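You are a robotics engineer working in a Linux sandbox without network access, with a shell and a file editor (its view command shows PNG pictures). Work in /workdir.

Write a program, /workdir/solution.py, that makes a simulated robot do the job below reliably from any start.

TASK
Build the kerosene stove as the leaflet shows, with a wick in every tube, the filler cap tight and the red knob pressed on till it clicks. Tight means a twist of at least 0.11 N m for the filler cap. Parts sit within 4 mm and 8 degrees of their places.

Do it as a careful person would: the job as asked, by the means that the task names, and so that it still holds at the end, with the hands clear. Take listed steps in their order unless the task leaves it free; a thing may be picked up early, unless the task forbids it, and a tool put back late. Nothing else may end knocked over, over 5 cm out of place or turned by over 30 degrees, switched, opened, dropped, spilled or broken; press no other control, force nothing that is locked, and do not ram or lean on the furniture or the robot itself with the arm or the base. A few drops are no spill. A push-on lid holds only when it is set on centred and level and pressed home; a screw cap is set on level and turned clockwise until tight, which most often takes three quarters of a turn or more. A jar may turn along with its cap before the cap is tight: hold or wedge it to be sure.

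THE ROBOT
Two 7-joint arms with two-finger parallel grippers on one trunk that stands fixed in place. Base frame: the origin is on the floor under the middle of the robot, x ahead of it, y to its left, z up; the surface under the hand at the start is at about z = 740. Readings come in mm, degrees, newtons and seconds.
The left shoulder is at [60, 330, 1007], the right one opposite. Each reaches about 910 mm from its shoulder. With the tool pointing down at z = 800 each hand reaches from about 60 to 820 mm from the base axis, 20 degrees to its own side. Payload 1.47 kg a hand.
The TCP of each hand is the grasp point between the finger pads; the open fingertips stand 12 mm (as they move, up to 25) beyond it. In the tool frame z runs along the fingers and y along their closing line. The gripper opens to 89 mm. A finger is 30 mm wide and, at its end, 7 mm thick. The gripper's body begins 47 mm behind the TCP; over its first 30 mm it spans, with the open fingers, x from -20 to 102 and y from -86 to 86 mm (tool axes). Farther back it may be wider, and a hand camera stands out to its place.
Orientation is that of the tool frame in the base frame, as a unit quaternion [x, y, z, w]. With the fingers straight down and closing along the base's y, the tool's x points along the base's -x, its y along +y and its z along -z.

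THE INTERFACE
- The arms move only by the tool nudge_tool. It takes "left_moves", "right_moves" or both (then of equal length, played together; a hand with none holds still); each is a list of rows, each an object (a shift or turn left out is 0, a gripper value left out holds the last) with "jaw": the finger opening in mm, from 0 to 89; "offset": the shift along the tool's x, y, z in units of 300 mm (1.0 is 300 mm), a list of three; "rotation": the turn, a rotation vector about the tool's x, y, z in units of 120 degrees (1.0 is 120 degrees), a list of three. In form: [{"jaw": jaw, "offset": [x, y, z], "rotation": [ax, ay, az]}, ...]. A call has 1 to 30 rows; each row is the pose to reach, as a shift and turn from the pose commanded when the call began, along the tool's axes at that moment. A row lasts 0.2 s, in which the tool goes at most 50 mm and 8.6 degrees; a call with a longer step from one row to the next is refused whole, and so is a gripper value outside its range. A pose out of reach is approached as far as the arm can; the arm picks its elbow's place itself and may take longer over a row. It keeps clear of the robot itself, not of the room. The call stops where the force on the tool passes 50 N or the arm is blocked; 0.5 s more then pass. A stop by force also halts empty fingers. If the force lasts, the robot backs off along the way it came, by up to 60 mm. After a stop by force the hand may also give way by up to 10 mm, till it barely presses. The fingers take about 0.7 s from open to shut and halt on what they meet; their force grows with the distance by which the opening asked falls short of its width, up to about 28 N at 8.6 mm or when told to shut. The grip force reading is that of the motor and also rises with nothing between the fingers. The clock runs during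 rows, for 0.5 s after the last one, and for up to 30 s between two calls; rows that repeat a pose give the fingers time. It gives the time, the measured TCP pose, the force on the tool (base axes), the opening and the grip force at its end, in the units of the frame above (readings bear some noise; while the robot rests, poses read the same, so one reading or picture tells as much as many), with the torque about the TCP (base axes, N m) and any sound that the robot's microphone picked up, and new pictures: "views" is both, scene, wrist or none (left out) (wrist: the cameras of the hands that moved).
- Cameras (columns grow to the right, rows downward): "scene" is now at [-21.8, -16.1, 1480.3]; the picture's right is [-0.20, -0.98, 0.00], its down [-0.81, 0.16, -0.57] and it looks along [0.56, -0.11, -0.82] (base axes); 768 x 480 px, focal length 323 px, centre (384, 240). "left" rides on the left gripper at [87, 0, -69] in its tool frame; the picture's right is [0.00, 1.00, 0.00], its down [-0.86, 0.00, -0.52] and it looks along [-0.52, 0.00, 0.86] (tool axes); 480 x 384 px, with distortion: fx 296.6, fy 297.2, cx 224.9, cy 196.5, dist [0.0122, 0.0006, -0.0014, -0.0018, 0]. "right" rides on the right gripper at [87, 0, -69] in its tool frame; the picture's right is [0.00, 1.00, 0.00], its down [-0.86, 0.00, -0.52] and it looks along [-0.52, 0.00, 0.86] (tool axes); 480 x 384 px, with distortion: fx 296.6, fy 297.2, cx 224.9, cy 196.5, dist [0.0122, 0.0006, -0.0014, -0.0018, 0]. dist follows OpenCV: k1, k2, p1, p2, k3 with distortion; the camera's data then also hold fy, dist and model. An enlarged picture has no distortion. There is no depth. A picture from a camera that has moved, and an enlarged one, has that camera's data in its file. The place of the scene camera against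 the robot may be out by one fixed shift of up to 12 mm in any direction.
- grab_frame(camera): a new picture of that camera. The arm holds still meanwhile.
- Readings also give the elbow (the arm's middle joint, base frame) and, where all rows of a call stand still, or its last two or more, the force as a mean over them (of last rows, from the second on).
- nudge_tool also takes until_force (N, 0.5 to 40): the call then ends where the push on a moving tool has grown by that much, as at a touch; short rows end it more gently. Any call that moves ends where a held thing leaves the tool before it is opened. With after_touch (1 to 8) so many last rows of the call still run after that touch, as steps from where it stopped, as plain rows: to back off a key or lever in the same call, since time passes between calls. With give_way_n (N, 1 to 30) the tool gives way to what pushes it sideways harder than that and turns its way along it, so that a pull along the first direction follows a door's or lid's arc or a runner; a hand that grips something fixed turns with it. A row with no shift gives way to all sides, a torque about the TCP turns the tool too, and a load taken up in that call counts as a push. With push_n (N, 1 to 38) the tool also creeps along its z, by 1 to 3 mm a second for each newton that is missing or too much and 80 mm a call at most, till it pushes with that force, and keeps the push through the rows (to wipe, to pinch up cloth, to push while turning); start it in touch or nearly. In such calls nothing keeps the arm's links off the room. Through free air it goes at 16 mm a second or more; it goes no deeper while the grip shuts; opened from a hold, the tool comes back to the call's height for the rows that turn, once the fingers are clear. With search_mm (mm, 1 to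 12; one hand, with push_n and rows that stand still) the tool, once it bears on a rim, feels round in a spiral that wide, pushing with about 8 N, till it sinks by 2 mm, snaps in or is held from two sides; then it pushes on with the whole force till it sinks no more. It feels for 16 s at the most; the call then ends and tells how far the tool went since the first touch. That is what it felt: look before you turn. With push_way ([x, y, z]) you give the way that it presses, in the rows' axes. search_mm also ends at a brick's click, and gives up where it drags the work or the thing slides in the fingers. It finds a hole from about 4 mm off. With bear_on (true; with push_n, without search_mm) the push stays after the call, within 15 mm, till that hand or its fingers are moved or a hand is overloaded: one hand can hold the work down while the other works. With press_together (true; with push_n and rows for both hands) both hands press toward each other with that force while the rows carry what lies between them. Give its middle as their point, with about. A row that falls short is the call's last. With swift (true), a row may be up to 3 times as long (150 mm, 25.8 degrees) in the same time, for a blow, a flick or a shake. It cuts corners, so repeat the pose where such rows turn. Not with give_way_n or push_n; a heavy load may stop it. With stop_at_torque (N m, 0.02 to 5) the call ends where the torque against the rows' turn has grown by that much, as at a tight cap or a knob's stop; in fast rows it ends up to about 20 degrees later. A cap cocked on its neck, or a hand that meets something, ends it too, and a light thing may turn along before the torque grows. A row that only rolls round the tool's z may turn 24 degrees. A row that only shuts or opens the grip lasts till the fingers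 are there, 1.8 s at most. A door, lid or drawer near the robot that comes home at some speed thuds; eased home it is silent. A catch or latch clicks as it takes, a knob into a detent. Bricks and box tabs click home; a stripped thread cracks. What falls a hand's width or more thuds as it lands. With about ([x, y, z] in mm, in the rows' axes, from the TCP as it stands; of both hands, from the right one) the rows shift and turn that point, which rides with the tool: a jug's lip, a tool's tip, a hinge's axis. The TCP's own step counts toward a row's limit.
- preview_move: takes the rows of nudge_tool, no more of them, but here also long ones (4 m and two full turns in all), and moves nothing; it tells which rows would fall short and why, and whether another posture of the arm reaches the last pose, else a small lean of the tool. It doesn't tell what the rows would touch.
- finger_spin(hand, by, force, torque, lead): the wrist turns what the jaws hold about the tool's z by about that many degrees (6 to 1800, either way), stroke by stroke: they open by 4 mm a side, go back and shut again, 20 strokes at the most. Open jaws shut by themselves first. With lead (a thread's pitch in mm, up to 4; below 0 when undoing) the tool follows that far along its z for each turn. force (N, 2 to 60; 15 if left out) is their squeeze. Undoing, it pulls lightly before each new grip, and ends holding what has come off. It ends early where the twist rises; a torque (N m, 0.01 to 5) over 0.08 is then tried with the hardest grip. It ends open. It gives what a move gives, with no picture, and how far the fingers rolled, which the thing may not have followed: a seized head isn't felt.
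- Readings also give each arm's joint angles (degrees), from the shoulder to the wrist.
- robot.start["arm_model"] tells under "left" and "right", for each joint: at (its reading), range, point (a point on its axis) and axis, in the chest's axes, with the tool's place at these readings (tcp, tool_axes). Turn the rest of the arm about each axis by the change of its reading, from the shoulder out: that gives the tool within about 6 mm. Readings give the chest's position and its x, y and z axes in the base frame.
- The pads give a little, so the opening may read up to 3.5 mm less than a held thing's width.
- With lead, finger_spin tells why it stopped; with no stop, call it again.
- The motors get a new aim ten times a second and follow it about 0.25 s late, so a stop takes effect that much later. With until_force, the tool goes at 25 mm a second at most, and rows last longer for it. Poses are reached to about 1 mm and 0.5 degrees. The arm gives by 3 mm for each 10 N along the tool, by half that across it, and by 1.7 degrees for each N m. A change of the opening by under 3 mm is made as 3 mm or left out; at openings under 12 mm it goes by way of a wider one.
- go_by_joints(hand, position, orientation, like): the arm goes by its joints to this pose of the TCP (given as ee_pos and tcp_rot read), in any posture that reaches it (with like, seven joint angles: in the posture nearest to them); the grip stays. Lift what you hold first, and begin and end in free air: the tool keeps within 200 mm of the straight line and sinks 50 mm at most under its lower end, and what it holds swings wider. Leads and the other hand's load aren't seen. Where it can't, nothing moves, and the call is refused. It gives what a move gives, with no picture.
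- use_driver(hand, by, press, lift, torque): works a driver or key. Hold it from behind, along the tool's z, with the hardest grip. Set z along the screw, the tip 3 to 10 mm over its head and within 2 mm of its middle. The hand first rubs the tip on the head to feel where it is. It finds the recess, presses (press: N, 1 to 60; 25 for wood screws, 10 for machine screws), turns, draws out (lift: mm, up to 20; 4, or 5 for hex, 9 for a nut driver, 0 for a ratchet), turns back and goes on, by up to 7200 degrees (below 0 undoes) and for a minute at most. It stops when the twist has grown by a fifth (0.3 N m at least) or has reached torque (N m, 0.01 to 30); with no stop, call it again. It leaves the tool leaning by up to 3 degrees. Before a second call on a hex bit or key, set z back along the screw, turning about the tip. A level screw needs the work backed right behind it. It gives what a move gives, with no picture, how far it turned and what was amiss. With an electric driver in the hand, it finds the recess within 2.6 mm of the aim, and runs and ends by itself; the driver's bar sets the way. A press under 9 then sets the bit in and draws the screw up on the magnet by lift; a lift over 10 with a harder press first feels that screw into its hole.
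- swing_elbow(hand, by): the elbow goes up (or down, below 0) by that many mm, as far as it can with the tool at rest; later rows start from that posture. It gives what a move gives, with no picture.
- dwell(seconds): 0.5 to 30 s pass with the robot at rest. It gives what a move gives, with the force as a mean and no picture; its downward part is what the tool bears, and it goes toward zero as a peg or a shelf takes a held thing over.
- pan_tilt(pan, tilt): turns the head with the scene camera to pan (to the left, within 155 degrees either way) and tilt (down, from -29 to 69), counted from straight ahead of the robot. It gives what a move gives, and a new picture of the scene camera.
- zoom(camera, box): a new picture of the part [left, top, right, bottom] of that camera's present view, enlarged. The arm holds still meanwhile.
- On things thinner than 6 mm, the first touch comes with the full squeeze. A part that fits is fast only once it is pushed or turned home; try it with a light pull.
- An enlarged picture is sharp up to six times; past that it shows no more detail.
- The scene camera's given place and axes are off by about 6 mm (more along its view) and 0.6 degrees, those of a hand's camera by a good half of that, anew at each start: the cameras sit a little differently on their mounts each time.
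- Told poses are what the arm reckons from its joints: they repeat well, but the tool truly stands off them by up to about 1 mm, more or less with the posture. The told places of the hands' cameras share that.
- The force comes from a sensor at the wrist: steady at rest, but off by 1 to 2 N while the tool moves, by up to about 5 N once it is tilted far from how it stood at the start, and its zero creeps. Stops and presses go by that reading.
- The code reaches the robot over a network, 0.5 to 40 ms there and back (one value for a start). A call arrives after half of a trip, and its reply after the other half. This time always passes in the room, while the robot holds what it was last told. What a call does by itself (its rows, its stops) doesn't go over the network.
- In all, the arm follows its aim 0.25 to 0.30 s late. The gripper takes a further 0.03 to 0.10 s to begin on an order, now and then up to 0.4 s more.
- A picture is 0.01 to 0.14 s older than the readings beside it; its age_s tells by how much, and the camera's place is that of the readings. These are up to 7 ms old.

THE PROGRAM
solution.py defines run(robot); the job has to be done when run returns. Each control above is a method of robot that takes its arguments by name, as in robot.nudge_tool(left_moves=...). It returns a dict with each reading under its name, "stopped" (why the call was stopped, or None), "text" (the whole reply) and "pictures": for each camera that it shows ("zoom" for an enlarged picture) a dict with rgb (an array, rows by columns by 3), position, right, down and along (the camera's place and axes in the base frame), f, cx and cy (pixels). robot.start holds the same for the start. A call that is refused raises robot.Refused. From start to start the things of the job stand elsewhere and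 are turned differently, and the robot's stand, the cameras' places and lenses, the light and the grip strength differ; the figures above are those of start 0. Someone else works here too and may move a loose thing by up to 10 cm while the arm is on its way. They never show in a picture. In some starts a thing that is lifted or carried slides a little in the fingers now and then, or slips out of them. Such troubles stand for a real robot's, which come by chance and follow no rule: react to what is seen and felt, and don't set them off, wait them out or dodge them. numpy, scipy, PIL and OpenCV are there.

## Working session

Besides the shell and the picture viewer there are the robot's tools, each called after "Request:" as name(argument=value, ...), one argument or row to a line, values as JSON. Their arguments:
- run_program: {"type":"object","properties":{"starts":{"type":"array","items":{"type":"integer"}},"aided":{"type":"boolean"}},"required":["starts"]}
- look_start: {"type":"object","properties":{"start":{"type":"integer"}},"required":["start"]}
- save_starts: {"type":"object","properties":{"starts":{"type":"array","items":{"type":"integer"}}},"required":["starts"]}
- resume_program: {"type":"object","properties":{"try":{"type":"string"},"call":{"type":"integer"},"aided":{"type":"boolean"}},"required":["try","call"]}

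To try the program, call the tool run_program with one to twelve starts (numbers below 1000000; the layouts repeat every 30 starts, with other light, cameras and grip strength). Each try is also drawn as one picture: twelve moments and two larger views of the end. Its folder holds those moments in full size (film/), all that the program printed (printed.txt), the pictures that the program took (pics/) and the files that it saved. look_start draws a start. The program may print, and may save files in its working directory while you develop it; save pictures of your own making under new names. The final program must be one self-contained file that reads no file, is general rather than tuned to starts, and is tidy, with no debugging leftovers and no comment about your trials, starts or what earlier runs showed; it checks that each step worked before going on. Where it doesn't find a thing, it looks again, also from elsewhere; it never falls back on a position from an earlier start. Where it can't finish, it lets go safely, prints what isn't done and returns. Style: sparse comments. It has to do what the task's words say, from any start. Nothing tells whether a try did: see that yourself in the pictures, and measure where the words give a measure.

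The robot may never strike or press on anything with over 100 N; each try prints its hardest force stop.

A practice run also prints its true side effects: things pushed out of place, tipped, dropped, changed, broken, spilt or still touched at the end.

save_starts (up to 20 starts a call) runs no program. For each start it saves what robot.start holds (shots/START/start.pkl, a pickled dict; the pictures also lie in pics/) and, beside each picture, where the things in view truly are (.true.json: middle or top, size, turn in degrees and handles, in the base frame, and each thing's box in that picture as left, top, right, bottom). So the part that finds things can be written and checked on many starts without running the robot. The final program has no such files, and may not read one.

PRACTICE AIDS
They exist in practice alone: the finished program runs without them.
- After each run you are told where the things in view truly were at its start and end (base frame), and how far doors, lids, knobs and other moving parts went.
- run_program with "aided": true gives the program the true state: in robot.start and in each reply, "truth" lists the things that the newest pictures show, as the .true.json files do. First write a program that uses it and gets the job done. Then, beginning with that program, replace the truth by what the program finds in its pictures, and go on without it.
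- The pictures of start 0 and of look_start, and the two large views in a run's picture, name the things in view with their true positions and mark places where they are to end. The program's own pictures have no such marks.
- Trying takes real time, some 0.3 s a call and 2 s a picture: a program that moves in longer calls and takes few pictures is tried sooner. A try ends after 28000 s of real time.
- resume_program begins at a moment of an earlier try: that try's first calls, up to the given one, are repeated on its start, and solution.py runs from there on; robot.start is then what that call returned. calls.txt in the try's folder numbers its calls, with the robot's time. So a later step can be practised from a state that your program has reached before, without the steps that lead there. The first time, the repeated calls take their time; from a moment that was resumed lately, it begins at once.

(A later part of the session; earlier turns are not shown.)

```bash
cd /workdir && ls -la src dev | head -120 && wc -l src/*.py && cat dev/p_push.py
```

```text
dev:
total 416
drwxr-xr-x  3 agent agent 4096 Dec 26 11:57 .
drwxr-xr-x 12 agent agent 4096 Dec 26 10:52 ..
-rw-r--r--  1 agent agent 1026 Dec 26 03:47 big.py
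-rw-r--r--  1 agent agent  464 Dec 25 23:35 build.py
-rw-r--r--  1 agent agent  602 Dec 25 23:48 cal30.pkl
-rw-r--r--  1 agent agent  602 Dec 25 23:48 cal31.pkl
-rw-r--r--  1 agent agent  602 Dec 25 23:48 cal32.pkl
-rw-r--r--  1 agent agent  602 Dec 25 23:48 cal33.pkl
-rw-r--r--  1 agent agent  602 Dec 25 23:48 cal34.pkl
-rw-r--r--  1 agent agent  602 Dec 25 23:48 cal35.pkl
-rw-r--r--  1 agent agent  602 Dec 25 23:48 cal36.pkl
-rw-r--r--  1 agent agent  602 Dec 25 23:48 cal37.pkl
-rw-r--r--  1 agent agent  602 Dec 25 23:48 cal38.pkl
-rw-r--r--  1 agent agent  602 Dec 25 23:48 cal39.pkl
-rw-r--r--  1 agent agent  602 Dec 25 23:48 cal40.pkl
-rw-r--r--  1 agent agent  602 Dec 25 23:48 cal41.pkl
-rw-r--r--  1 agent agent 2935 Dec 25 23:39 collect.py
-rw-r--r--  1 agent agent 6351 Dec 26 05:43 e40.py
-rw-r--r--  1 agent agent 1086 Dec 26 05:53 e41.py
-rw-r--r--  1 agent agent 4844 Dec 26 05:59 e42.py
-rw-r--r--  1 agent agent  364 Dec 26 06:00 e43.py
-rw-r--r--  1 agent agent  385 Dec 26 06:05 e44.py
-rw-r--r--  1 agent agent 4838 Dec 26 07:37 e45.py
-rw-r--r--  1 agent agent  364 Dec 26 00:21 ed.py
-rw-r--r--  1 agent agent  789 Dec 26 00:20 fm.py
-rwxr-xr-x  1 agent agent  180 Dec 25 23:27 lg.sh
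-rw-r--r--  1 agent agent 1028 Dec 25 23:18 m_f.py
-rw-r--r--  1 agent agent 2938 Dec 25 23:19 m_parts.py
-rw-r--r--  1 agent agent 2174 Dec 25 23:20 m_parts2.py
-rw-r--r--  1 agent agent 2134 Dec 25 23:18 m_tank.py
-rw-r--r--  1 agent agent 4947 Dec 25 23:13 meas.py
-rw-r--r--  1 agent agent  842 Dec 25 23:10 mm.py
-rw-r--r--  1 agent agent 1064 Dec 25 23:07 mont.py
-rw-r--r--  1 agent agent 3791 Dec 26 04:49 off.py
-rw-r--r--  1 agent agent 1402 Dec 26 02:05 p_capflip.py
-rw-r--r--  1 agent agent 1377 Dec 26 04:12 p_drop.py
-rw-r--r--  1 agent agent 2140 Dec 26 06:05 p_drop2.py
-rw-r--r--  1 agent agent 2520 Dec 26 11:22 p_lane.py
-rw-r--r--  1 agent agent  363 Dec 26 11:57 p_push.py
-rw-r--r--  1 agent agent  717 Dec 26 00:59 p_survey.py
-rw-r--r--  1 agent agent  676 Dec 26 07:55 slides.py
drwxr-xr-x  2 agent agent 4096 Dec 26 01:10 src_v1
-rw-r--r--  1 agent agent 1498 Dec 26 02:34 st.py
-rw-r--r--  1 agent agent  703 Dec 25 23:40 sv.py
-rw-r--r--  1 agent agent  817 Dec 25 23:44 t1.py
-rw-r--r--  1 agent agent  992 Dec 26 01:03 t10.py
-rw-r--r--  1 agent agent  812 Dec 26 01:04 t11.py
-rw-r--r--  1 agent agent  715 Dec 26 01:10 t12.py
-rw-r--r--  1 agent agent 1598 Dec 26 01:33 t13.py
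-rw-r--r--  1 agent agent 1599 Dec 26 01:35 t14.py
-rw-r--r--  1 agent agent  669 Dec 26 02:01 t15.py
-rw-r--r--  1 agent agent  600 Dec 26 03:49 t16.py
-rw-r--r--  1 agent agent 1759 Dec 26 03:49 t17.py
-rw-r--r--  1 agent agent 1896 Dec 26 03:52 t18.py
-rw-r--r--  1 agent agent 1735 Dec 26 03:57 t19.py
-rw-r--r--  1 agent agent  723 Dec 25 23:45 t2.py
-rw-r--r--  1 agent agent 1717 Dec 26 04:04 t20.py
-rw-r--r--  1 agent agent 1529 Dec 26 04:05 t21.py
-rw-r--r--  1 agent agent  300 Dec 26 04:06 t22.py
-rw-r--r--  1 agent agent 1173 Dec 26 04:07 t23.py
-rw-r--r--  1 agent agent 1678 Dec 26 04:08 t24.py
-rw-r--r--  1 agent agent 2042 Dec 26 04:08 t25.py
-rw-r--r--  1 agent agent  274 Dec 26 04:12 t26.py
-rw-r--r--  1 agent agent 1096 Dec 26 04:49 t27.py
-rw-r--r--  1 agent agent  766 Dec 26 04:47 t28.py
-rw-r--r--  1 agent agent 1349 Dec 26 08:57 t29.py
-rw-r--r--  1 agent agent  762 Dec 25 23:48 t3.py
-rw-r--r--  1 agent agent 1499 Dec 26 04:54 t30.py
-rw-r--r--  1 agent agent  570 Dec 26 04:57 t31.py
-rw-r--r--  1 agent agent  641 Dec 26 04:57 t32.py
-rw-r--r--  1 agent agent 3029 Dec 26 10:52 t33.py
-rw-r--r--  1 agent agent 2045 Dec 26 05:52 t34.py
-rw-r--r--  1 agent agent 1150 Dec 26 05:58 t35.py
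-rw-r--r--  1 agent agent  474 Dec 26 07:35 t36.py
-rw-r--r--  1 agent agent 1210 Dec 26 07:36 t37.py
-rw-r--r--  1 agent agent 1462 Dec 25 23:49 t4.py
-rw-r--r--  1 agent agent  463 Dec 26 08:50 t40.py
-rw-r--r--  1 agent agent  741 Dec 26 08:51 t41.py
-rw-r--r--  1 agent agent  904 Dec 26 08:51 t42.py
-rw-r--r--  1 agent agent 1410 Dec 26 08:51 t43.py
-rw-r--r--  1 agent agent 1689 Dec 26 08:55 t44.py
-rw-r--r--  1 agent agent  857 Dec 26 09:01 t45.py
-rw-r--r--  1 agent agent 1185 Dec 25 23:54 t5.py
-rw-r--r--  1 agent agent 1626 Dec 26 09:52 t50.py
-rw-r--r--  1 agent agent  357 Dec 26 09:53 t51.py
-rw-r--r--  1 agent agent  954 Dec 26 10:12 t52.py
-rw-r--r--  1 agent agent 2101 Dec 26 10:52 t53.py
-rw-r--r--  1 agent agent  800 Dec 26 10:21 t54.py
-rw-r--r--  1 agent agent 1398 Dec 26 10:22 t55.py
-rw-r--r--  1 agent agent 1655 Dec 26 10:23 t56.py
-rw-r--r--  1 agent agent  368 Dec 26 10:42 t57.py
-rw-r--r--  1 agent agent  955 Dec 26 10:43 t58.py
-rw-r--r--  1 agent agent  615 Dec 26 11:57 t59.py
-rw-r--r--  1 agent agent  762 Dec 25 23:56 t6.py
-rw-r--r--  1 agent agent  683 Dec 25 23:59 t7.py
-rw-r--r--  1 agent agent  721 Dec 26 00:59 t8.py
-rw-r--r--  1 agent agent  339 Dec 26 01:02 t9.py
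-rw-r--r--  1 agent agent 1031 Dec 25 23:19 tank.pkl
-rwxr-xr-x  1 agent agent  184 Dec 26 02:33 tr.sh
-rw-r--r--  1 agent agent 3686 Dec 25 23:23 xlib.py

src:
total 140
drwxr-xr-x  2 agent agent  4096 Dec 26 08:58 .
drwxr-xr-x 12 agent agent  4096 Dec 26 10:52 ..
-rw-r--r--  1 agent agent  2237 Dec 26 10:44 00_head.py
-rw-r--r--  1 agent agent  2264 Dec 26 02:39 05_dev.py
-rw-r--r--  1 agent agent 10381 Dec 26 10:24 10_shapes.py
-rw-r--r--  1 agent agent 17094 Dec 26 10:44 20_vision.py
-rw-r--r--  1 agent agent 20406 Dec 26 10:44 30_things.py
-rw-r--r--  1 agent agent  9674 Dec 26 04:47 40_arm.py
-rw-r--r--  1 agent agent 21430 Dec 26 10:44 50_bench.py
-rw-r--r--  1 agent agent 35706 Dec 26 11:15 60_build.py
    89 src/00_head.py
    26 src/05_dev.py
   196 src/10_shapes.py
   337 src/20_vision.py
   418 src/30_things.py
   207 src/40_arm.py
   406 src/50_bench.py
   683 src/60_build.py
  2362 total


def run(robot):
    arm = Arm(robot, 'left')
    start = arm.pose
    for i in range(1, 15):
        arm.play([shift(2.5 * i) @ start] * 3)
        print(i, arm.pose[:3, 3], arm.read('ft_force'), arm.read('ft_torque'))
        if i in (3, 8, 14):
            robot.zoom(camera='left', box=[120, 120, 360, 312])
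        if norm(arm.read('ft_force')) > 15: break
```

```bash
cd /workdir && cat src/00_head.py src/05_dev.py src/40_arm.py src/50_bench.py
```

```text
"""Assembles the kerosene stove in the leaflet's order. Units: mm, degrees, N, N m."""
import contextlib
import functools
import itertools
from dataclasses import dataclass, replace

import cv2
import numpy as np
from scipy.spatial import ConvexHull, cKDTree
from scipy.spatial.transform import Rotation
import pickle, time  #DEV
LOG = open('log.txt', 'w') if 'OFFLINE' not in globals() else None  #DEV
np.set_printoptions(precision=2, suppress=True, linewidth=200)  #DEV
def log(*a): print(*a, file=LOG, flush=True)  #DEV

TABLE = 740.0
BOARD, SHELF = TABLE + 9.0, TABLE + 55.0
UP = np.array([0.0, 0.0, 1.0])


class Trouble(Exception):
    """A step did not work."""


class Hopeless(Exception):
    """Another go would not help."""


# ---------------------------------------------------------------- poses (4 x 4)

def shift(x=0.0, y=0.0, z=0.0):
    pose = np.eye(4)
    pose[:3, 3] = x, y, z
    return pose


def turn(x=0.0, y=0.0, z=0.0):
    pose = np.eye(4)
    pose[:3, :3] = cv2.Rodrigues(np.radians([x, y, z], dtype=float))[0]
    return pose


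def motion(change):
    return shift(*change[:3]) @ turn(*change[3:])


def turn_of(pose):
    return Rotation.from_matrix(pose[:3, :3]).as_rotvec(degrees=True)


def inverse(pose):
    return np.linalg.inv(pose)


def row_count(a, b, speed):
    """How many rows the step from a to b is worth, at that many mm a row."""
    return max(norm(b[:3, 3] - a[:3, 3]) / speed, norm(turn_of(inverse(a) @ b)) / 7.8, 1e-6)


def carry(pose, points):
    return np.asarray(points) @ pose[:3, :3].T + pose[:3, 3]


def norm(vectors):
    return np.linalg.norm(vectors, axis=-1)


def polar(radius, angle):
    return radius * np.cos(np.radians(angle)), radius * np.sin(np.radians(angle))


def lean(pose):
    """Angle between the pose's z axis and the vertical."""
    return float(np.degrees(np.arccos(np.clip(pose[2, 2], -1, 1))))


def slant(tool):
    """Angle by which a tool points away from straight down."""
    return 180 - lean(tool)


def heading(pose):
    return np.degrees(np.arctan2(-pose[0, 1], pose[1, 1]))


def tool_down(yaw, tilt=0.0):
    """Tool orientation; a tilt above 0 swings the fingers toward the camera's side."""
    return turn(z=yaw) @ turn(y=180 + tilt)

import os  #DEV
VIEWS = [0]  #DEV
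def note_view(view, picture):  #DEV
    VIEWS[0] += 1; view.number = VIEWS[0]  #DEV
    dump('view', (view.number, view.camera.name, view.hands, view.links))  #DEV
def dump(tag, data):  #DEV
    if LOG:  #DEV
        with open('dump.pkl', 'ab') as f: pickle.dump((tag, data), f)  #DEV
def note_bench(bench, views, tag='bench'):  #DEV
    dump(tag, dict(views=[v.number for v in views], cameras={n: (c.error, c.white) for n, c in bench.cameras.items()}, tank=bench.tank.pose, boards=bench.boards,  #DEV
                   **{g: [(t.kind.name, t.pose, t.seat) if isinstance(t, Part) else ('leaflet' if t.shape is LEAFLET_BULK else 'holder', t.pose, None) for t in getattr(bench, g)] for g in ('loose', 'fitted', 'fixtures')}))  #DEV
def name_of(shape): return next((n for n, s in globals().items() if s is shape and n.isupper()), None)  #DEV
FITS = [0]  #DEV
def note_fit(tag, fit, before):  #DEV
    FITS[0] += 1; q = fit.quality(); ims = []  #DEV
    d = fit.pose @ inverse(before)  #DEV
    each = [(o.view.camera.name[0], int(o.count), round(float(o.support(np.zeros((1, 6)), 1.5)[0] / (o.count + 5)), 2)) for o in fit.outlines()]  #DEV
    log(f'  fit{FITS[0]} {tag} q {q:.2f}', each, 'at', fit.pose[:3, 3], 'd', fit.pose[:3, 3] - before[:3, 3], 'rot', turn_of(d).round(1), 'lean %.1f' % lean(fit.pose), 'sd', fit.spread[:5])  #DEV
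    if tag != 'tank': dump('fit', dict(n=FITS[0], tag=tag, shape=name_of(fit.shape), start=fit.start, before=before, pose=fit.pose, axes=fit.axes, doubt=fit.doubt, q=q, views=[(v.number, v.pose, v.play) for v in fit.views], others=[(name_of(o.shape), o.pose) for o in fit.others]))  #DEV
    if tag == 'tank' and q > 0.55: return  #DEV
    for o in fit.outlines(5.0):  #DEV
        im = ((o.view.rgb / 255) ** 0.75 * 255).astype(np.uint8)[..., ::-1].copy()  #DEV
        for p in o.pixels: cv2.circle(im, tuple(np.round(p).astype(int).tolist()), 1, (255, 0, 255), -1)  #DEV
        ims.append(cv2.resize(im, None, fx=384 / im.shape[0], fy=384 / im.shape[0], interpolation=cv2.INTER_AREA))  #DEV
    if ims: cv2.imwrite(f'fit{FITS[0]:03d}_{tag}.jpg', np.hstack(ims), [cv2.IMWRITE_JPEG_QUALITY, 80])  #DEV

# ---------------------------------------------------------------- arms

class Arm:
    """Its load lay in the tool's frame as taken and now lies at hold; felt is how far it hung below at a touch."""
    WRIST_BACK, WRIST_ASIDE, UPPER, FORE = 247.0, 76.0, 297.7, 351.2
    NEAR, FAR = 160.0, 636.0
    HOME_JOINTS = [-9, -36, 0, 118, 0, 97, 81]

    def __init__(self, robot, name):
        self.robot, self.name = robot, name
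        self.side = 1 if name == 'left' else -1
        self.shoulder = np.array([60.0, 330.0 * self.side, 1007.0])
        self.reply = robot.start
        self.aim = self.pose
        self.home = shift(330, 370 * self.side, 1150) @ tool_down(-90 * self.side)
        self.load = self.grip = self.taken = self.hold = self.felt = None

    def read(self, key):
        return np.array(self.reply[f'{self.name}_{key}'], float)

    @property
    def pose(self):
        pose = shift(*self.read('ee_pos'))
        pose[:3, :3] = Rotation.from_quat(self.read('tcp_rot')).as_matrix()
        return pose

    @property
    def width(self):
        return float(self.read('width'))

    @property
    def empty(self):
        return self.width < 1.5

    def bearing(self, point):
        return np.degrees(np.arctan2(point[1] - self.shoulder[1], point[0] - self.shoulder[0]))

    def winding(self, pose):
        """Roll of the wrist, 0 to 360; the last joint's stops lie at both ends."""
        return (heading(pose) - self.bearing(pose[:3, 3])) % 360

    def wrist(self, pose):
        flange = carry(pose, [0, 0, -self.WRIST_BACK]) - self.shoulder
        aside = flange - pose[:3, 2] * (flange @ pose[:3, 2])
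        return flange - self.WRIST_ASIDE * aside / norm(aside)

    def links(self):
        """Points along the upper arm and the forearm."""
        elbow, wrist = self.read('elbow'), self.shoulder + self.wrist(self.pose)
        return np.vstack([np.linspace(self.shoulder, elbow, 6), np.linspace(elbow, wrist, 7)])

    def bend(self, pose):
        """Angle by which the tool points below the forearm's axis; near 0 the wrist may flip over."""
        wrist = self.wrist(pose)
        span = norm(wrist)
        at_wrist = np.arccos(min(1, (span ** 2 + self.FORE ** 2 - self.UPPER ** 2) / (2 * span * self.FORE)))
        pitch = np.arcsin(wrist[2] / span) - at_wrist - np.radians(12.7)
        return np.degrees(np.arcsin(pose[:3, 2] @ np.r_[wrist[:2] / norm(wrist[:2]) * np.sin(pitch), -np.cos(pitch)]))

    def slack(self, pose):
        """How far inside the arm's reach a pose lies."""
        span = norm(self.wrist(pose))
        if not self.NEAR < span < self.FAR:
            return min(self.FAR - span, span - self.NEAR)
        return min(self.FAR - span, span - self.NEAR, 3 * (160 - abs(self.winding(pose) - 180)), 3 * self.bend(pose))

    def within_reach(self, pose):
        for _ in range(4):
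            wrist = self.wrist(pose)
            excess = norm(wrist) - np.clip(norm(wrist), self.NEAR, self.FAR)
            if not excess:
                break
            pose = shift(*polar(-excess, self.bearing(pose[:3, 3]))) @ pose
        return pose

    def between(self, a, b, fractions):
        """Poses on the way from a to b that keep within reach, and the wrist bent and off its stops."""
        lean_a, lean_b = (turn(z=-heading(p)) @ shift(*-p[:3, 3]) @ p for p in (a, b))
        swing = turn_of(inverse(lean_a) @ lean_b)
        wind_a, wind_b = self.winding(a), self.winding(b)
        least_bend, poses = min(25, self.bend(a), self.bend(b)), []
        for s in fractions:
            point = a[:3, 3] + s * (b[:3, 3] - a[:3, 3])
            yaw = self.bearing(point) + wind_a + s * (wind_b - wind_a)
            pose = shift(*point) @ turn(z=yaw) @ lean_a @ turn(*s * swing)
            if 0.001 < s < 0.999:
                lack = max(0, least_bend - self.bend(pose))
                pose = shift(*point) @ turn(*polar(lack, self.bearing(point) + 90)) @ shift(*-point) @ pose
                pose = self.within_reach(pose)
            poses.append(pose)
        return poses

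    def glide(self, a, b, speed=45.0, ramp=2):
        """Rows of an eased move."""
        marks = np.linspace(0, 1, 25)
        probe = self.between(a, b, marks)
        cost = np.cumsum([0] + [row_count(p, q, speed) for p, q in zip(probe, probe[1:])])
        count = int(np.ceil(cost[-1])) + ramp
        middle = np.arange(count) + 0.5
        steps = np.minimum(1, np.minimum(middle, count - middle) / max(ramp, 0.5))
        poses = [a]
        for pose in self.between(a, b, np.interp(np.cumsum(steps) / steps.sum() * cost[-1], cost, marks)):
            last, parts = poses[-1], int(row_count(poses[-1], pose, 45) / 1.08) + 1
            step = inverse(last) @ pose
            poses += [last @ motion(np.r_[step[:3, 3], turn_of(step)] * (i + 1) / parts) for i in range(parts)]
        return poses[1:]

    def rows(self, poses, jaw=None):
        rows, swing = [], np.zeros(3)
        for pose in poses:
            step = inverse(self.aim) @ pose
            short = turn_of(step)
            swing = min(short, short * (1 - 360 / max(norm(short), 1e-6)), key=lambda way: norm(way - swing))
            rows.append({'offset': (step[:3, 3] / 300).tolist(), 'rotation': (swing / 120).tolist()})
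        return rows if jaw is None else [{**row, 'jaw': float(jaw)} for row in rows]

    def play(self, poses, jaw=None, **options):
        """Runs through the poses; gives the reason for a stop, or None."""
        while poses:
            count = 1
            while count < min(30, len(poses)) and norm(turn_of(inverse(self.aim) @ poses[count])) < 170:
                count += 1
            part, poses = poses[:count], poses[count:]
            self.reply = self.robot.nudge_tool(**{f'{self.name}_moves': self.rows(part, jaw)}, **options)
            self.aim = part[-1]
            self.say(f'play{count}')  #DEV
            stop = self.reply['stopped'] or ('out of reach' if 'out of reach' in self.reply['text'] else None)
            if stop or 'push_n' in options:
                self.aim = self.pose
            if self.load and self.empty:
                part, self.load = self.load, None
                part.pose = self.pose @ self.hold
                raise Trouble(f'the {part.kind.name} slipped out of the fingers')
            if stop:
                return stop
        return None

    def settle(self):
        """Corrects the commanded pose where a stop has left it unknown."""
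        goal = self.aim
        for _ in range(3):
            miss = inverse(goal) @ self.pose
            if norm(miss[:3, 3]) < 1.5 and norm(turn_of(miss)) < 0.8:
                return
            log('   settle', miss[:3, 3], turn_of(miss))  #DEV
            self.aim = self.pose
            if self.feel(goal):
                break
        if norm(self.pose[:3, 3] - goal[:3, 3]) > 3:
            self.aim = self.pose
            raise Trouble(f'the {self.name} hand did not reach its place')

    def move(self, *goals, jaw=None, speed=45.0, rest=2):
        poses = []
        for a, b in zip((self.aim,) + goals, goals):
            poses += self.glide(a, b, speed)
        stop = self.play(poses + [goals[-1]] * rest, jaw)
        if stop:
            raise Trouble(stop)
        self.settle()

    def feel(self, goal, speed=4.0, force=4.0):
        """A slow move that ends at a touch; tells whether it did."""
        self.play(self.glide(self.aim, goal, speed, 1) + [goal], until_force=force)
        return bool(self.reply['stopped'])

    def jaws(self, opening):
        self.play([self.aim] * 3, opening)
        return self.width

    def can_follow(self, *goals):
        marks = np.linspace(0, 1, 30 // len(goals) + 1)[1:]
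        poses = [pose for a, b in zip((self.aim,) + goals, goals) for pose in self.between(a, b, marks)]
        text = self.robot.preview_move(**{f'{self.name}_moves': self.rows(poses)})['text']
        log('   preview', text[:300])  #DEV
        return 'every row is in reach' in text

    @property
    def twisted(self):
        joints = self.read('joint angles')
        return abs(joints[2]) > 55 or abs(joints[4]) > 110 or joints[5] < 0

    def untwist(self):
        """Goes home by the joints, into a posture with the elbow up."""
        self.reply = self.robot.go_by_joints(
            hand=self.name, position=self.home[:3, 3].tolist(), like=self.HOME_JOINTS,
            orientation=Rotation.from_matrix(self.home[:3, :3]).as_quat().tolist())
        self.aim = self.pose
        self.say('untwist')  #DEV

    def raise_elbow(self):
        wrist = self.wrist(self.aim)
        span = norm(wrist)
        along = (span ** 2 + self.UPPER ** 2 - self.FORE ** 2) / (2 * span)
        across = np.sqrt(max(self.UPPER ** 2 - along ** 2, 0))
        top = self.shoulder[2] + (along * wrist[2] + across * norm(wrist[:2])) / span
        sag = top - self.read('elbow')[2]
        if sag > 20:
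            with contextlib.suppress(self.robot.Refused):
                self.reply = self.robot.swing_elbow(hand=self.name, by=float(sag))
            self.say(f'elbow {sag:.0f}')  #DEV

    def say(self, tag):  #DEV
        L, h = self.reply, self.name  #DEV
        extra = [l for l in L['text'].split('\n') if not l.startswith(('time', 'left_', 'right_', 'chest', 'head', 'left joints', 'right joints'))]  #DEV
        log('   ', tag, 't', L['time'], h[0], L[h + '_ee_pos'], 'y%.0f l%.0f' % (heading(self.pose), 180 - lean(self.pose)), 'F', L[h + '_ft_force'], 'Tz', L[h + '_ft_torque'][2], 'w', L[h + '_width'], 'q', [int(q) for q in L[h + '_joint angles']], 'b%.0f' % self.bend(self.pose), 'e', (self.pose - self.aim)[:3, 3].round(1), extra or '')  #DEV

# ---------------------------------------------------------------- the workplace

MIDDLE = np.array([520.0, 0.0, TABLE])


class Obstacles:
    def __init__(self, things, boards):
        self.points = np.vstack([np.zeros((0, 3))] + [thing.cloud for thing in things])
        self.boards = boards

    def gap(self, arm, pose, width, floor=TABLE):
        """Room around the hand and the forearm, up to 25. The ground is known well and counts as farther."""
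        middle, half = hand_boxes(round(width))
        lowest = (carry(pose, middle)[:, 2] - half @ np.abs(pose[2, :3])).min()
        ground = min(lowest - floor, hand_distance(pose, width, self.boards) if lowest < BOARD + 8 else 8.5)
        if ground < 0:
            return 3 * (ground - 1)
        points = self.points[np.abs(self.points[:, :2] - pose[:2, 3]).max(1) < 550]
< truncated lines 342-444 >
...height:.0f} {len(up)} {len(down)} to', goal[:3, 3])  #DEV
                    way = up + down[::-1]
                    way = [b for a, b in zip(way, way[1:]) if not np.allclose(a, b, atol=0.001)] or [goal]
                    return way if arm.can_follow(*way) else None
        return None

    def travel(self, arm, goal, jaw=None):
        way = self.way(arm, goal, jaw)
        if not way and arm.twisted:
            self.unwind(arm)
            way = self.way(arm, goal, jaw)
        if not way:
            raise Trouble(f'there is no free way for the {arm.name} hand')
        arm.move(*way, jaw=jaw, speed=25 if arm.load else 45)
        arm.raise_elbow()

    def unwind(self, arm):
        """Takes an arm home by its joints, from as high as it can rise."""
        for height in range(1170, 960, -50):
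            way = self.way(arm, arm.within_reach(shift(z=max(0, height - arm.aim[2, 3])) @ arm.aim))
            if way:
                arm.move(*way, speed=25)
                return arm.untwist()
        raise Trouble(f'the {arm.name} arm is stuck')

    def park(self, arm):
        if not np.allclose(arm.aim, arm.home, rtol=0.01, atol=0.05):
            try:
                self.travel(arm, arm.home)
            except Trouble:
                return self.unwind(arm)
        if np.abs(arm.read('joint angles') - arm.HOME_JOINTS).max() > 30:
            arm.untwist()

    def ready(self, arm):
        """Gives this arm the room and a good posture."""
        self.park(self.arms[arm.side > 0])
        if arm.twisted:
            self.park(arm)

    def hover_to_see(self, arm, point, distance, winding):
        """Brings the hand's camera over a point, with the wrist rolled about so far; tells whether it could."""
        options = []
        for wind, tilt, aside, more in itertools.product(range(25, 340, 10), range(-10, 50, 10), (10, 18, 26, 34),
                                                         (0, 60)):
            axes = tool_down(arm.bearing(point) + wind * arm.side, tilt)
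            eye = point - (distance + more) * (axes @ turn(y=-aside))[:3, 2]
            pose = shift(*eye - carry(axes, self.cameras[arm.name].mount[:3, 3])) @ axes
            if pose[2, 3] > 1040 and arm.slack(pose) > 10:
                options.append((abs(wind - winding) + 0.7 * abs(tilt) + 0.5 * abs(aside - 26) + 0.2 * more, pose))
        obstacles = self.obstacles()
        for _, pose in sorted(options, key=lambda option: option[0]):
            if obstacles.carrying_gap(arm, pose, arm.width) > 20:
                self.ready(arm)
                with contextlib.suppress(Trouble):
                    self.travel(arm, pose)
                    return True
                break
        return False

    # -- looking

    def look(self, name, point=None, radius=0):
        """A list with one new view of the point, or of all that the camera sees; empty if it is out of sight."""
        camera = self.cameras[name]
        box = [0, 0, *camera.size.tolist()] if point is None else camera.box(point, radius)
        if box is None:
            return []
        picture = self.robot.zoom(camera=name, box=box)['pictures']['zoom']
        view = View(picture, camera, [(arm.pose, arm.width) for arm in self.arms],
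                    np.vstack([arm.links() for arm in self.arms]))
        note_view(view, picture)  #DEV
        return [view]

    def look_over_table(self):
        for arm in self.arms:
            self.park(arm)
        views = [view for x in (380, 660) for y in (-340, 0, 340) for view in self.look('scene', [x, y, 780], 190)]
        for view, before in zip(views, self.first_views):
            view.before = before
        return views

    def look_round(self, point, radius):
        """Close views of a point from all sides."""
        arm, views = self.arms[int(point[1] < 0)], []
        for winding in (70, 180, 290):
            if self.hover_to_see(arm, point, 410, winding):
                views += self.look(arm.name, point, radius)
        self.park(arm)
        return views + self.look('scene', point, radius)

    def fly_over(self, middle):
        """The hands' views of the table and closer ones of its middle, each time from other places."""
        ahead, aside, roll = next(self.detours)
        middle, views, close = middle + 70 * UP, [], []
        for arm in self.arms:
            views += self.look(arm.name)
            board = middle + [ahead, aside * arm.side, -50]
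            for point, distance, winding in ((board, 450, 230), (middle, 370, 290), (middle, 370, 180),
                                             (middle, 370, 70), (board, 450, 80)):
                if self.hover_to_see(arm, point, distance, winding + roll):
                    views += self.look(arm.name)
                    close += self.look(arm.name, point, 125) if point is middle else []
            self.park(arm)
        return views, close

    def stove(self):
        """The tank with those fitted parts that show clear edges, and those parts."""
        shape = TANK
        parts = [part for part in self.fitted if part.kind.name in ('red knob', 'filler cap', 'heat shield')]
        for part in parts:
            shape += part.shape.moved(*part.seat[:3, 3])
        if any(part.kind.name == 'outer sleeve' for part in self.fitted):
            shape += tube(57, 71, 160)
        return shape, parts

    def find_tank(self, views):
        shape, parts = self.stove()
        if self.tank:
            pose = self.tank.pose
            fit = Fit(shape, pose, pose, [3, 3, 0, 0, 0, 1.5], nearest_views(views, self.tank.middle, 2),
                      [part for part in self.fitted if part not in parts])
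            if fit.search().refine().quality() > 0.45:
                self.tank.pose = fit.pose
                return
        guesses = standing_guesses(replace(STOVE, shape=shape), Area(views, (200, -550), (950, 550), 3), [])
        found = detect(1, guesses, views, [])
        if not found:
            raise Trouble('the tank is not to be seen')
        self.tank = Part(STOVE, shift(*found[0].pose[:2, 3], TABLE) @ turn(z=heading(found[0].pose)))

    def calibrate(self, close, scene):
        """Takes the cameras' mounting errors from the tank, which all of them see."""
        pose = self.tank.pose
        singles = [Fit(TANK, pose, pose, [9, 9, 0, 0, 0, 1], [view]).search(8) for view in close]
        singles = [single for single in singles if single.quality() > 0.4]
        if len({single.views[0].camera for single in singles}) < 2 or len(singles) < 4:
            raise Trouble('the hands do not see the tank')
        pose = pose @ motion(np.mean([single.change for single in singles], 0))
        fit = Fit(TANK, pose, pose @ shift(z=80), [6, 6, 0, 0, 0, 1], [single.views[0] for single in singles])
        for view, single in zip(fit.views, singles):
            found, meant = (carry(p, 80 * UP) for p in (single.pose, pose))
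            fit.slips[view] = (view.project(found) - view.project(meant)) / view.scale(meant)
        fit.refine((4, 4, 3, 2, 1.5), True)
        axes, camera = fit.pose @ shift(z=80), self.cameras['scene']
        seen = Fit(TANK, fit.pose, axes, [15, 15, 0, 0, 0, 1], scene).search(8)
        camera.error = inverse(camera.mount) @ fit.pose @ inverse(seen.pose) @ camera.mount @ camera.error
        seen = Fit(TANK, fit.pose, axes, [0] * 6, scene).refine((4, 3, 2, 1.5, 1.5), True)
        log('calibrated', fit.pose[:3, 3], heading(fit.pose), fit.quality(), seen.quality(), [c.error[:3, 3] for c in self.cameras.values()])  #DEV
        if min(fit.quality(), seen.quality()) < 0.45:
            raise Trouble('the cameras do not agree on the tank')
        self.tank.pose = fit.pose

    def get_bearings(self):
        """The first look at the table."""
        self.tank, self.fixtures, self.loose = None, [], []
        for camera in self.cameras.values():
            camera.error = np.eye(4)
        scene, whole = self.look_over_table(), self.look('scene')
        balance(self.cameras['scene'], whole, MIDDLE)
        try:
            self.find_tank(scene)
        except Trouble:
            views = self.fly_over(MIDDLE)[0]
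            for arm in self.arms:
                balance(self.cameras[arm.name], views, MIDDLE)
            self.find_tank(scene + views)
        self.fixtures = find_leaflet(whole + scene, self.tank.pose[:3, 3])
        views, close = self.fly_over(self.tank.pose[:3, 3])
        self.calibrate(close, scene)
        for camera in self.cameras.values():
            balance(camera, scene + views, self.tank.pose[:3, 3])
        self.map_ground(scene + views)
        self.find_parts(scene + views, wary=False)
        if any(self.missing(kind) for kind in KINDS.values()):
            self.survey(KINDS.values())
        self.first_views = scene
        self.bounds = ConvexHull(np.vstack([self.tank.cloud] + [part.middle for part in self.loose])[:, :2]).equations

    def survey(self, needed, spot=None):
        """Looks for the parts anew, first near a spot, then all over while a needed one is missing."""
        for round_ in range(3):
            views = self.look_over_table()
            self.find_tank(views)
            if spot is not None and not round_:
                views += self.look_round(spot, 150)
            else:
                wide, close = self.fly_over(self.tank.pose[:3, 3])
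                self.map_ground(views + wide)
                views += wide + close
            self.find_parts(views, wary=True)
            if not any(self.missing(kind) for kind in needed):
                return

    def table(self, views):
        x, y = self.tank.pose[:2, 3]
        return Area(views, (x - 330, y - 680), (x + 420, y + 680))

    def map_ground(self, views):
        """Notes where the boards lie, and for the bare places how far the next thing or edge is."""
        area, ground = self.table(views), []
        for paint, z in ((BARE, TABLE), (WOOD, BOARD)):
            mask = cv2.morphologyEx(np.uint8(area.paint(paint, z) > 0.45), cv2.MORPH_OPEN, np.ones((3, 3)))
            margin = area.step * cv2.distanceTransform(np.pad(mask, 1), cv2.DIST_L2, 3)[1:-1, 1:-1]
            ground.append(np.dstack([area.xy, 0 * margin + z, margin])[::5, ::5].reshape(-1, 4))
        spots = area.xy[::2, ::2][cv2.dilate(mask, None, iterations=2)[::2, ::2] > 0]
        self.boards, self.ground = np.c_[spots, np.full(len(spots), BOARD)], np.vstack(ground)

    def still_there(self, part, views):
        others = self.around(part.middle, part)
        views = nearest_views(views, part.middle, 3, others)
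        fit = Fit(part.shape, part.pose, part.axes, [2, 2, 1.5, 1, 1, 0], views, others)
        return fit.search(4).refine().quality() > 0.28 or fit.seen < 25

    def guesses(self, kind, table, strays):
        if not strays:
            return list(itertools.islice(standing_guesses(kind, table, self.parts()), 60))
        stove = Area(table.views, self.tank.pose[:2, 3] - 130, self.tank.pose[:2, 3] + 130)
        guesses = (stray_guesses(kind, table, TABLE + 9 * np.arange(4), self.things())
                   + stray_guesses(kind, stove, TABLE + 9 * np.arange(4, 20), self.things()))
        return sorted(guesses, key=lambda guess: -guess[0])

    def find_parts(self, views, wary):
        """Keeps the loose parts that are still there and adds the missing ones. Those in doubt get a closer look."""
        self.loose = [part for part in self.loose if self.still_there(part, views)]
        note_bench(self, views)  #DEV
        table = self.table(views)
        for strays, kind in itertools.product((False, True), KINDS.values()):
            guesses = self.guesses(kind, table, strays) if self.missing(kind) else []
            for _ in range(3):
                others = [thing for thing in self.things() if thing.shape is not kind.holder]
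                found = detect(self.missing(kind), guesses, views, others)
                for part in found:
                    guesses = [guess for guess in guesses if not guess[1].clashes([part])]
                    if part.in_holder:
                        self.note_holder(part)
                    if part.in_holder or not (wary or strays or kind.tumbles) or self.confirm(part):
                        self.loose.append(part)
                        if not part.in_holder: log('  ', part.kind.name, part.middle, 'lean %.1f' % lean(part.pose), 'axis', part.pose[:3, 2])  #DEV
                if not found or not self.missing(kind):
                    break

    def note_holder(self, part):
        self.fixtures = [thing for thing in self.fixtures if norm(thing.pose[:2, 3] - part.pose[:2, 3]) > 15]
        self.fixtures.append(Thing(part.kind.holder, part.pose))

    def confirm(self, part):
        views = self.look_round(part.middle, 25 + part.kind.span)
        dump('close', dict(kind=part.kind.name, pose=part.pose, stray=part.stray, views=[(v.number, v.pose, v.play) for v in views], others=[(name_of(o.shape), o.pose) for o in self.things()]))  #DEV
        quality = recognise(part, views, self.things())
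        if quality > 0.45:
            part.pose, part.examined = close_fit(part, views, self.around(part.middle, part)).pose, True
        log(f'   examined {part.kind.name} q {quality:.2f}', part.middle)  #DEV
        return quality > 0.45

    def refit(self, part, arm):
        """Measures a loose part from close by; by the hand's camera alone if the arm is in the other's way."""
        radius = 25 + part.kind.span
        close, far = self.look(arm.name, part.middle, radius), self.look('scene', part.middle, radius + 20)
        for views, least in (close + far, 0.35), (close, 0.45):
            fit = close_fit(part, views, self.around(part.middle, part))
            note_fit('refit', fit, part.pose)  #DEV
            if fit.quality() > least:
                part.pose = fit.pose
                return
        raise Trouble(f'the {part.kind.name} is not where it was')

    def sight(self, arm, point, radius):
        """Follows the tank, and gives new views of the point that agree with it."""
        views, (shape, parts), followed = [], self.stove(), False
        for view in self.look(arm.name, point, radius) + self.look('scene', point, radius + 20):
            others = self.around(point, self.tank, *parts)
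            fit = Fit(shape, self.tank.pose, shift(*point), [2, 2, 1.5, 0, 0, 0.6], [view], others)
            sure = fit.search(4).refine().quality() > 0.4 and fit.seen > 60
            note_fit('tank', fit, self.tank.pose)  #DEV
            if sure and view.camera.arm:
                self.tank.pose = shift(z=TABLE - fit.pose[2, 3]) @ fit.pose
            if sure:
                view.told, view.play = self.tank.pose @ inverse(fit.pose) @ view.told, 0.0005
            if sure or view.camera.arm:
                views.append(view)
            followed |= sure
        if not followed:
            raise Trouble('the tank is not where it was')
        return views
```

```bash
cd /workdir && sed -n 14,125p src/50_bench.py
```

```text
        middle, half = hand_boxes(round(width))
        lowest = (carry(pose, middle)[:, 2] - half @ np.abs(pose[2, :3])).min()
        ground = min(lowest - floor, hand_distance(pose, width, self.boards) if lowest < BOARD + 8 else 8.5)
        if ground < 0:
            return 3 * (ground - 1)
        points = self.points[np.abs(self.points[:, :2] - pose[:2, 3]).max(1) < 550]
        gap = min(3 * (ground - 1), hand_distance(pose, width, points))
        wrist = arm.wrist(pose)
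        forearm = arm.shoulder + np.outer([1, 0.87, 0.74], wrist)
        points = points[points[:, 2] > forearm[:, 2].min() - LINK_RADIUS - 25]
        return min(gap, norm(points[:, None] - forearm).min(initial=100) - LINK_RADIUS)

    def rooms(self, kind, pose):
        """How far a part stands, seen from above, from the things and from the boards that rise beside it."""
        axis, floor = carry(pose, np.outer(np.linspace(0, kind.height, 7), UP)), kind.shape.lowest(pose)
        return [norm(points[points[:, 2] > floor + 4, None, :2] - axis[:, :2]).min(0, initial=200) - kind.radius
                for points in (self.points, self.boards)]

    def carrying_gap(self, arm, pose, width):
        gap = self.gap(arm, pose, width)
        if arm.load:
            kind, held = arm.load.kind, pose @ arm.hold
            local = carry(inverse(held), self.points)
            near = (norm(local[:, :2]) < kind.radius + 25) & (local[:, 2] > -25) & (local[:, 2] < kind.height + 25)
            gap = min(gap, kind.shape.distance(local[near]).min(initial=25), kind.shape.lowest(held) - BOARD)
        return gap


class Bench:
    """The table as the cameras have shown it, and the ways over it."""

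    def __init__(self, robot):
        self.robot = robot
        self.arms = [Arm(robot, 'left'), Arm(robot, 'right')]
        self.cameras = {name: Camera(name, robot.start['pictures'][name], arm)
                        for name, arm in zip(('left', 'right', 'scene'), self.arms + [None])}
        self.tank = None
        self.fixtures, self.loose, self.fitted, self.first_views = [], [], [], []
        self.boards, self.ground, self.bounds = np.zeros((0, 3)), np.zeros((0, 4)), np.zeros((1, 3))
        self.detours = itertools.cycle([(0, 300, 0), (130, 250, 40), (-60, 400, -35)])

    def parts(self):
        for part in self.fitted:
            part.pose = self.tank.pose @ part.seat
        return [self.tank] * (self.tank is not None) + self.fitted + self.loose

    def things(self, *without):
        """All that stands on the table."""
        return [thing for thing in self.parts() + self.fixtures if thing not in without]

    def obstacles(self, *without):
        return Obstacles(self.things(*without), self.boards)

    def around(self, point, *without):
        """What may hide something at that point."""
        for arm in self.arms:
            if arm.load:
                arm.load.pose = arm.pose @ arm.hold
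        things = self.things() + [arm.load for arm in self.arms if arm.load]
        return [thing for thing in things if thing not in without and norm(thing.pose[:2, 3] - point[:2]) < 260]

    def missing(self, kind):
        known = self.loose + self.fitted + [arm.load for arm in self.arms if arm.load]
        return kind.count - sum(part.kind is kind for part in known)

    def outside(self, points):
        """How far points lie beyond the stretch of table on which the work was laid out."""
        return (points[..., :2] @ self.bounds[:, :2].T + self.bounds[:, 2]).max(-1)

    def clearings(self, part):
        """Some free and flat spots amid the work, to set a part down on; the handiest first."""
        size = part.kind.span if lean(part.pose) > 45 else part.kind.radius
        spots = self.ground[(self.ground[:, 3] > min(size + 15, 60)) & (self.outside(self.ground) < 20)]
        room = cKDTree(self.obstacles(part).points[:, :2]).query(spots[:, :2])[0]
        worth = np.minimum(room, 120) + np.minimum(spots[:, 3], 60) - 0.25 * norm(spots[:, :2] - (430, 0))
        chosen = []
        for i in np.argsort(-worth):
            if room[i] > size + 20 and all(norm(spots[i, :3] - spot) > 100 for spot in chosen):
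                chosen.append(spots[i, :3])
        return chosen[:4]

    # -- ways

    def way(self, arm, goal, jaw=None):
        """Up, across and down, as low as leaves room; None if there is no such way or the arm cannot follow it."""
        obstacles, start, width = self.obstacles(), arm.aim, max(arm.width, jaw or 0)
        ends = [(pose[:3, 3], obstacles.carrying_gap(arm, pose, width)) for pose in (start, goal)]
        ends = [(end, min(gap - 1, 0.7 * gap)) for end, gap in ends]

        def clear(a, b):
            steps = int(norm(a[:3, 3] - b[:3, 3]) / 20 + norm(turn_of(inverse(a) @ b)) / 10) + 2
            return all(obstacles.carrying_gap(arm, pose, width)
                       > min([18] + [gap + 0.1 * norm(pose[:2, 3] - end[:2]) for end, gap in ends])
                       for pose in arm.between(a, b, np.linspace(0, 1, steps)))

        def exits(pose, height, sideways):
            """The free ways from a pose up to that height."""
            def raised(low, back=0):
                return arm.within_reach(shift(*polar(-back, arm.bearing(low[:3, 3])), height - low[2, 3]) @ low)

            ways = [[pose, raised(pose)]] + [[pose, raised(pose), raised(pose, 80)]] * sideways
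            asides = [shift(*polar(110, angle)) @ pose for angle in range(0, 360, 45) if sideways]
            ways += [[pose, aside, raised(aside)] for aside in asides if arm.slack(aside) > 5]
            return [way for way in ways if all(clear(a, b) for a, b in zip(way, way[1:]))]

        for sideways, height in itertools.product((False, True), np.arange(max(start[2, 3], goal[2, 3]), 1250, 20)):
            for up, down in itertools.product(exits(start, height, sideways), exits(goal, height, sideways)):
                if clear(up[-1], down[-1]):
                    log(f'  way {arm.name} at {height:.0f} {len(up)} {len(down)} to', goal[:3, 3])  #DEV
                    way = up + down[::-1]
                    way = [b for a, b in zip(way, way[1:]) if not np.allclose(a, b, atol=0.001)] or [goal]
                    return way if arm.can_follow(*way) else None
```

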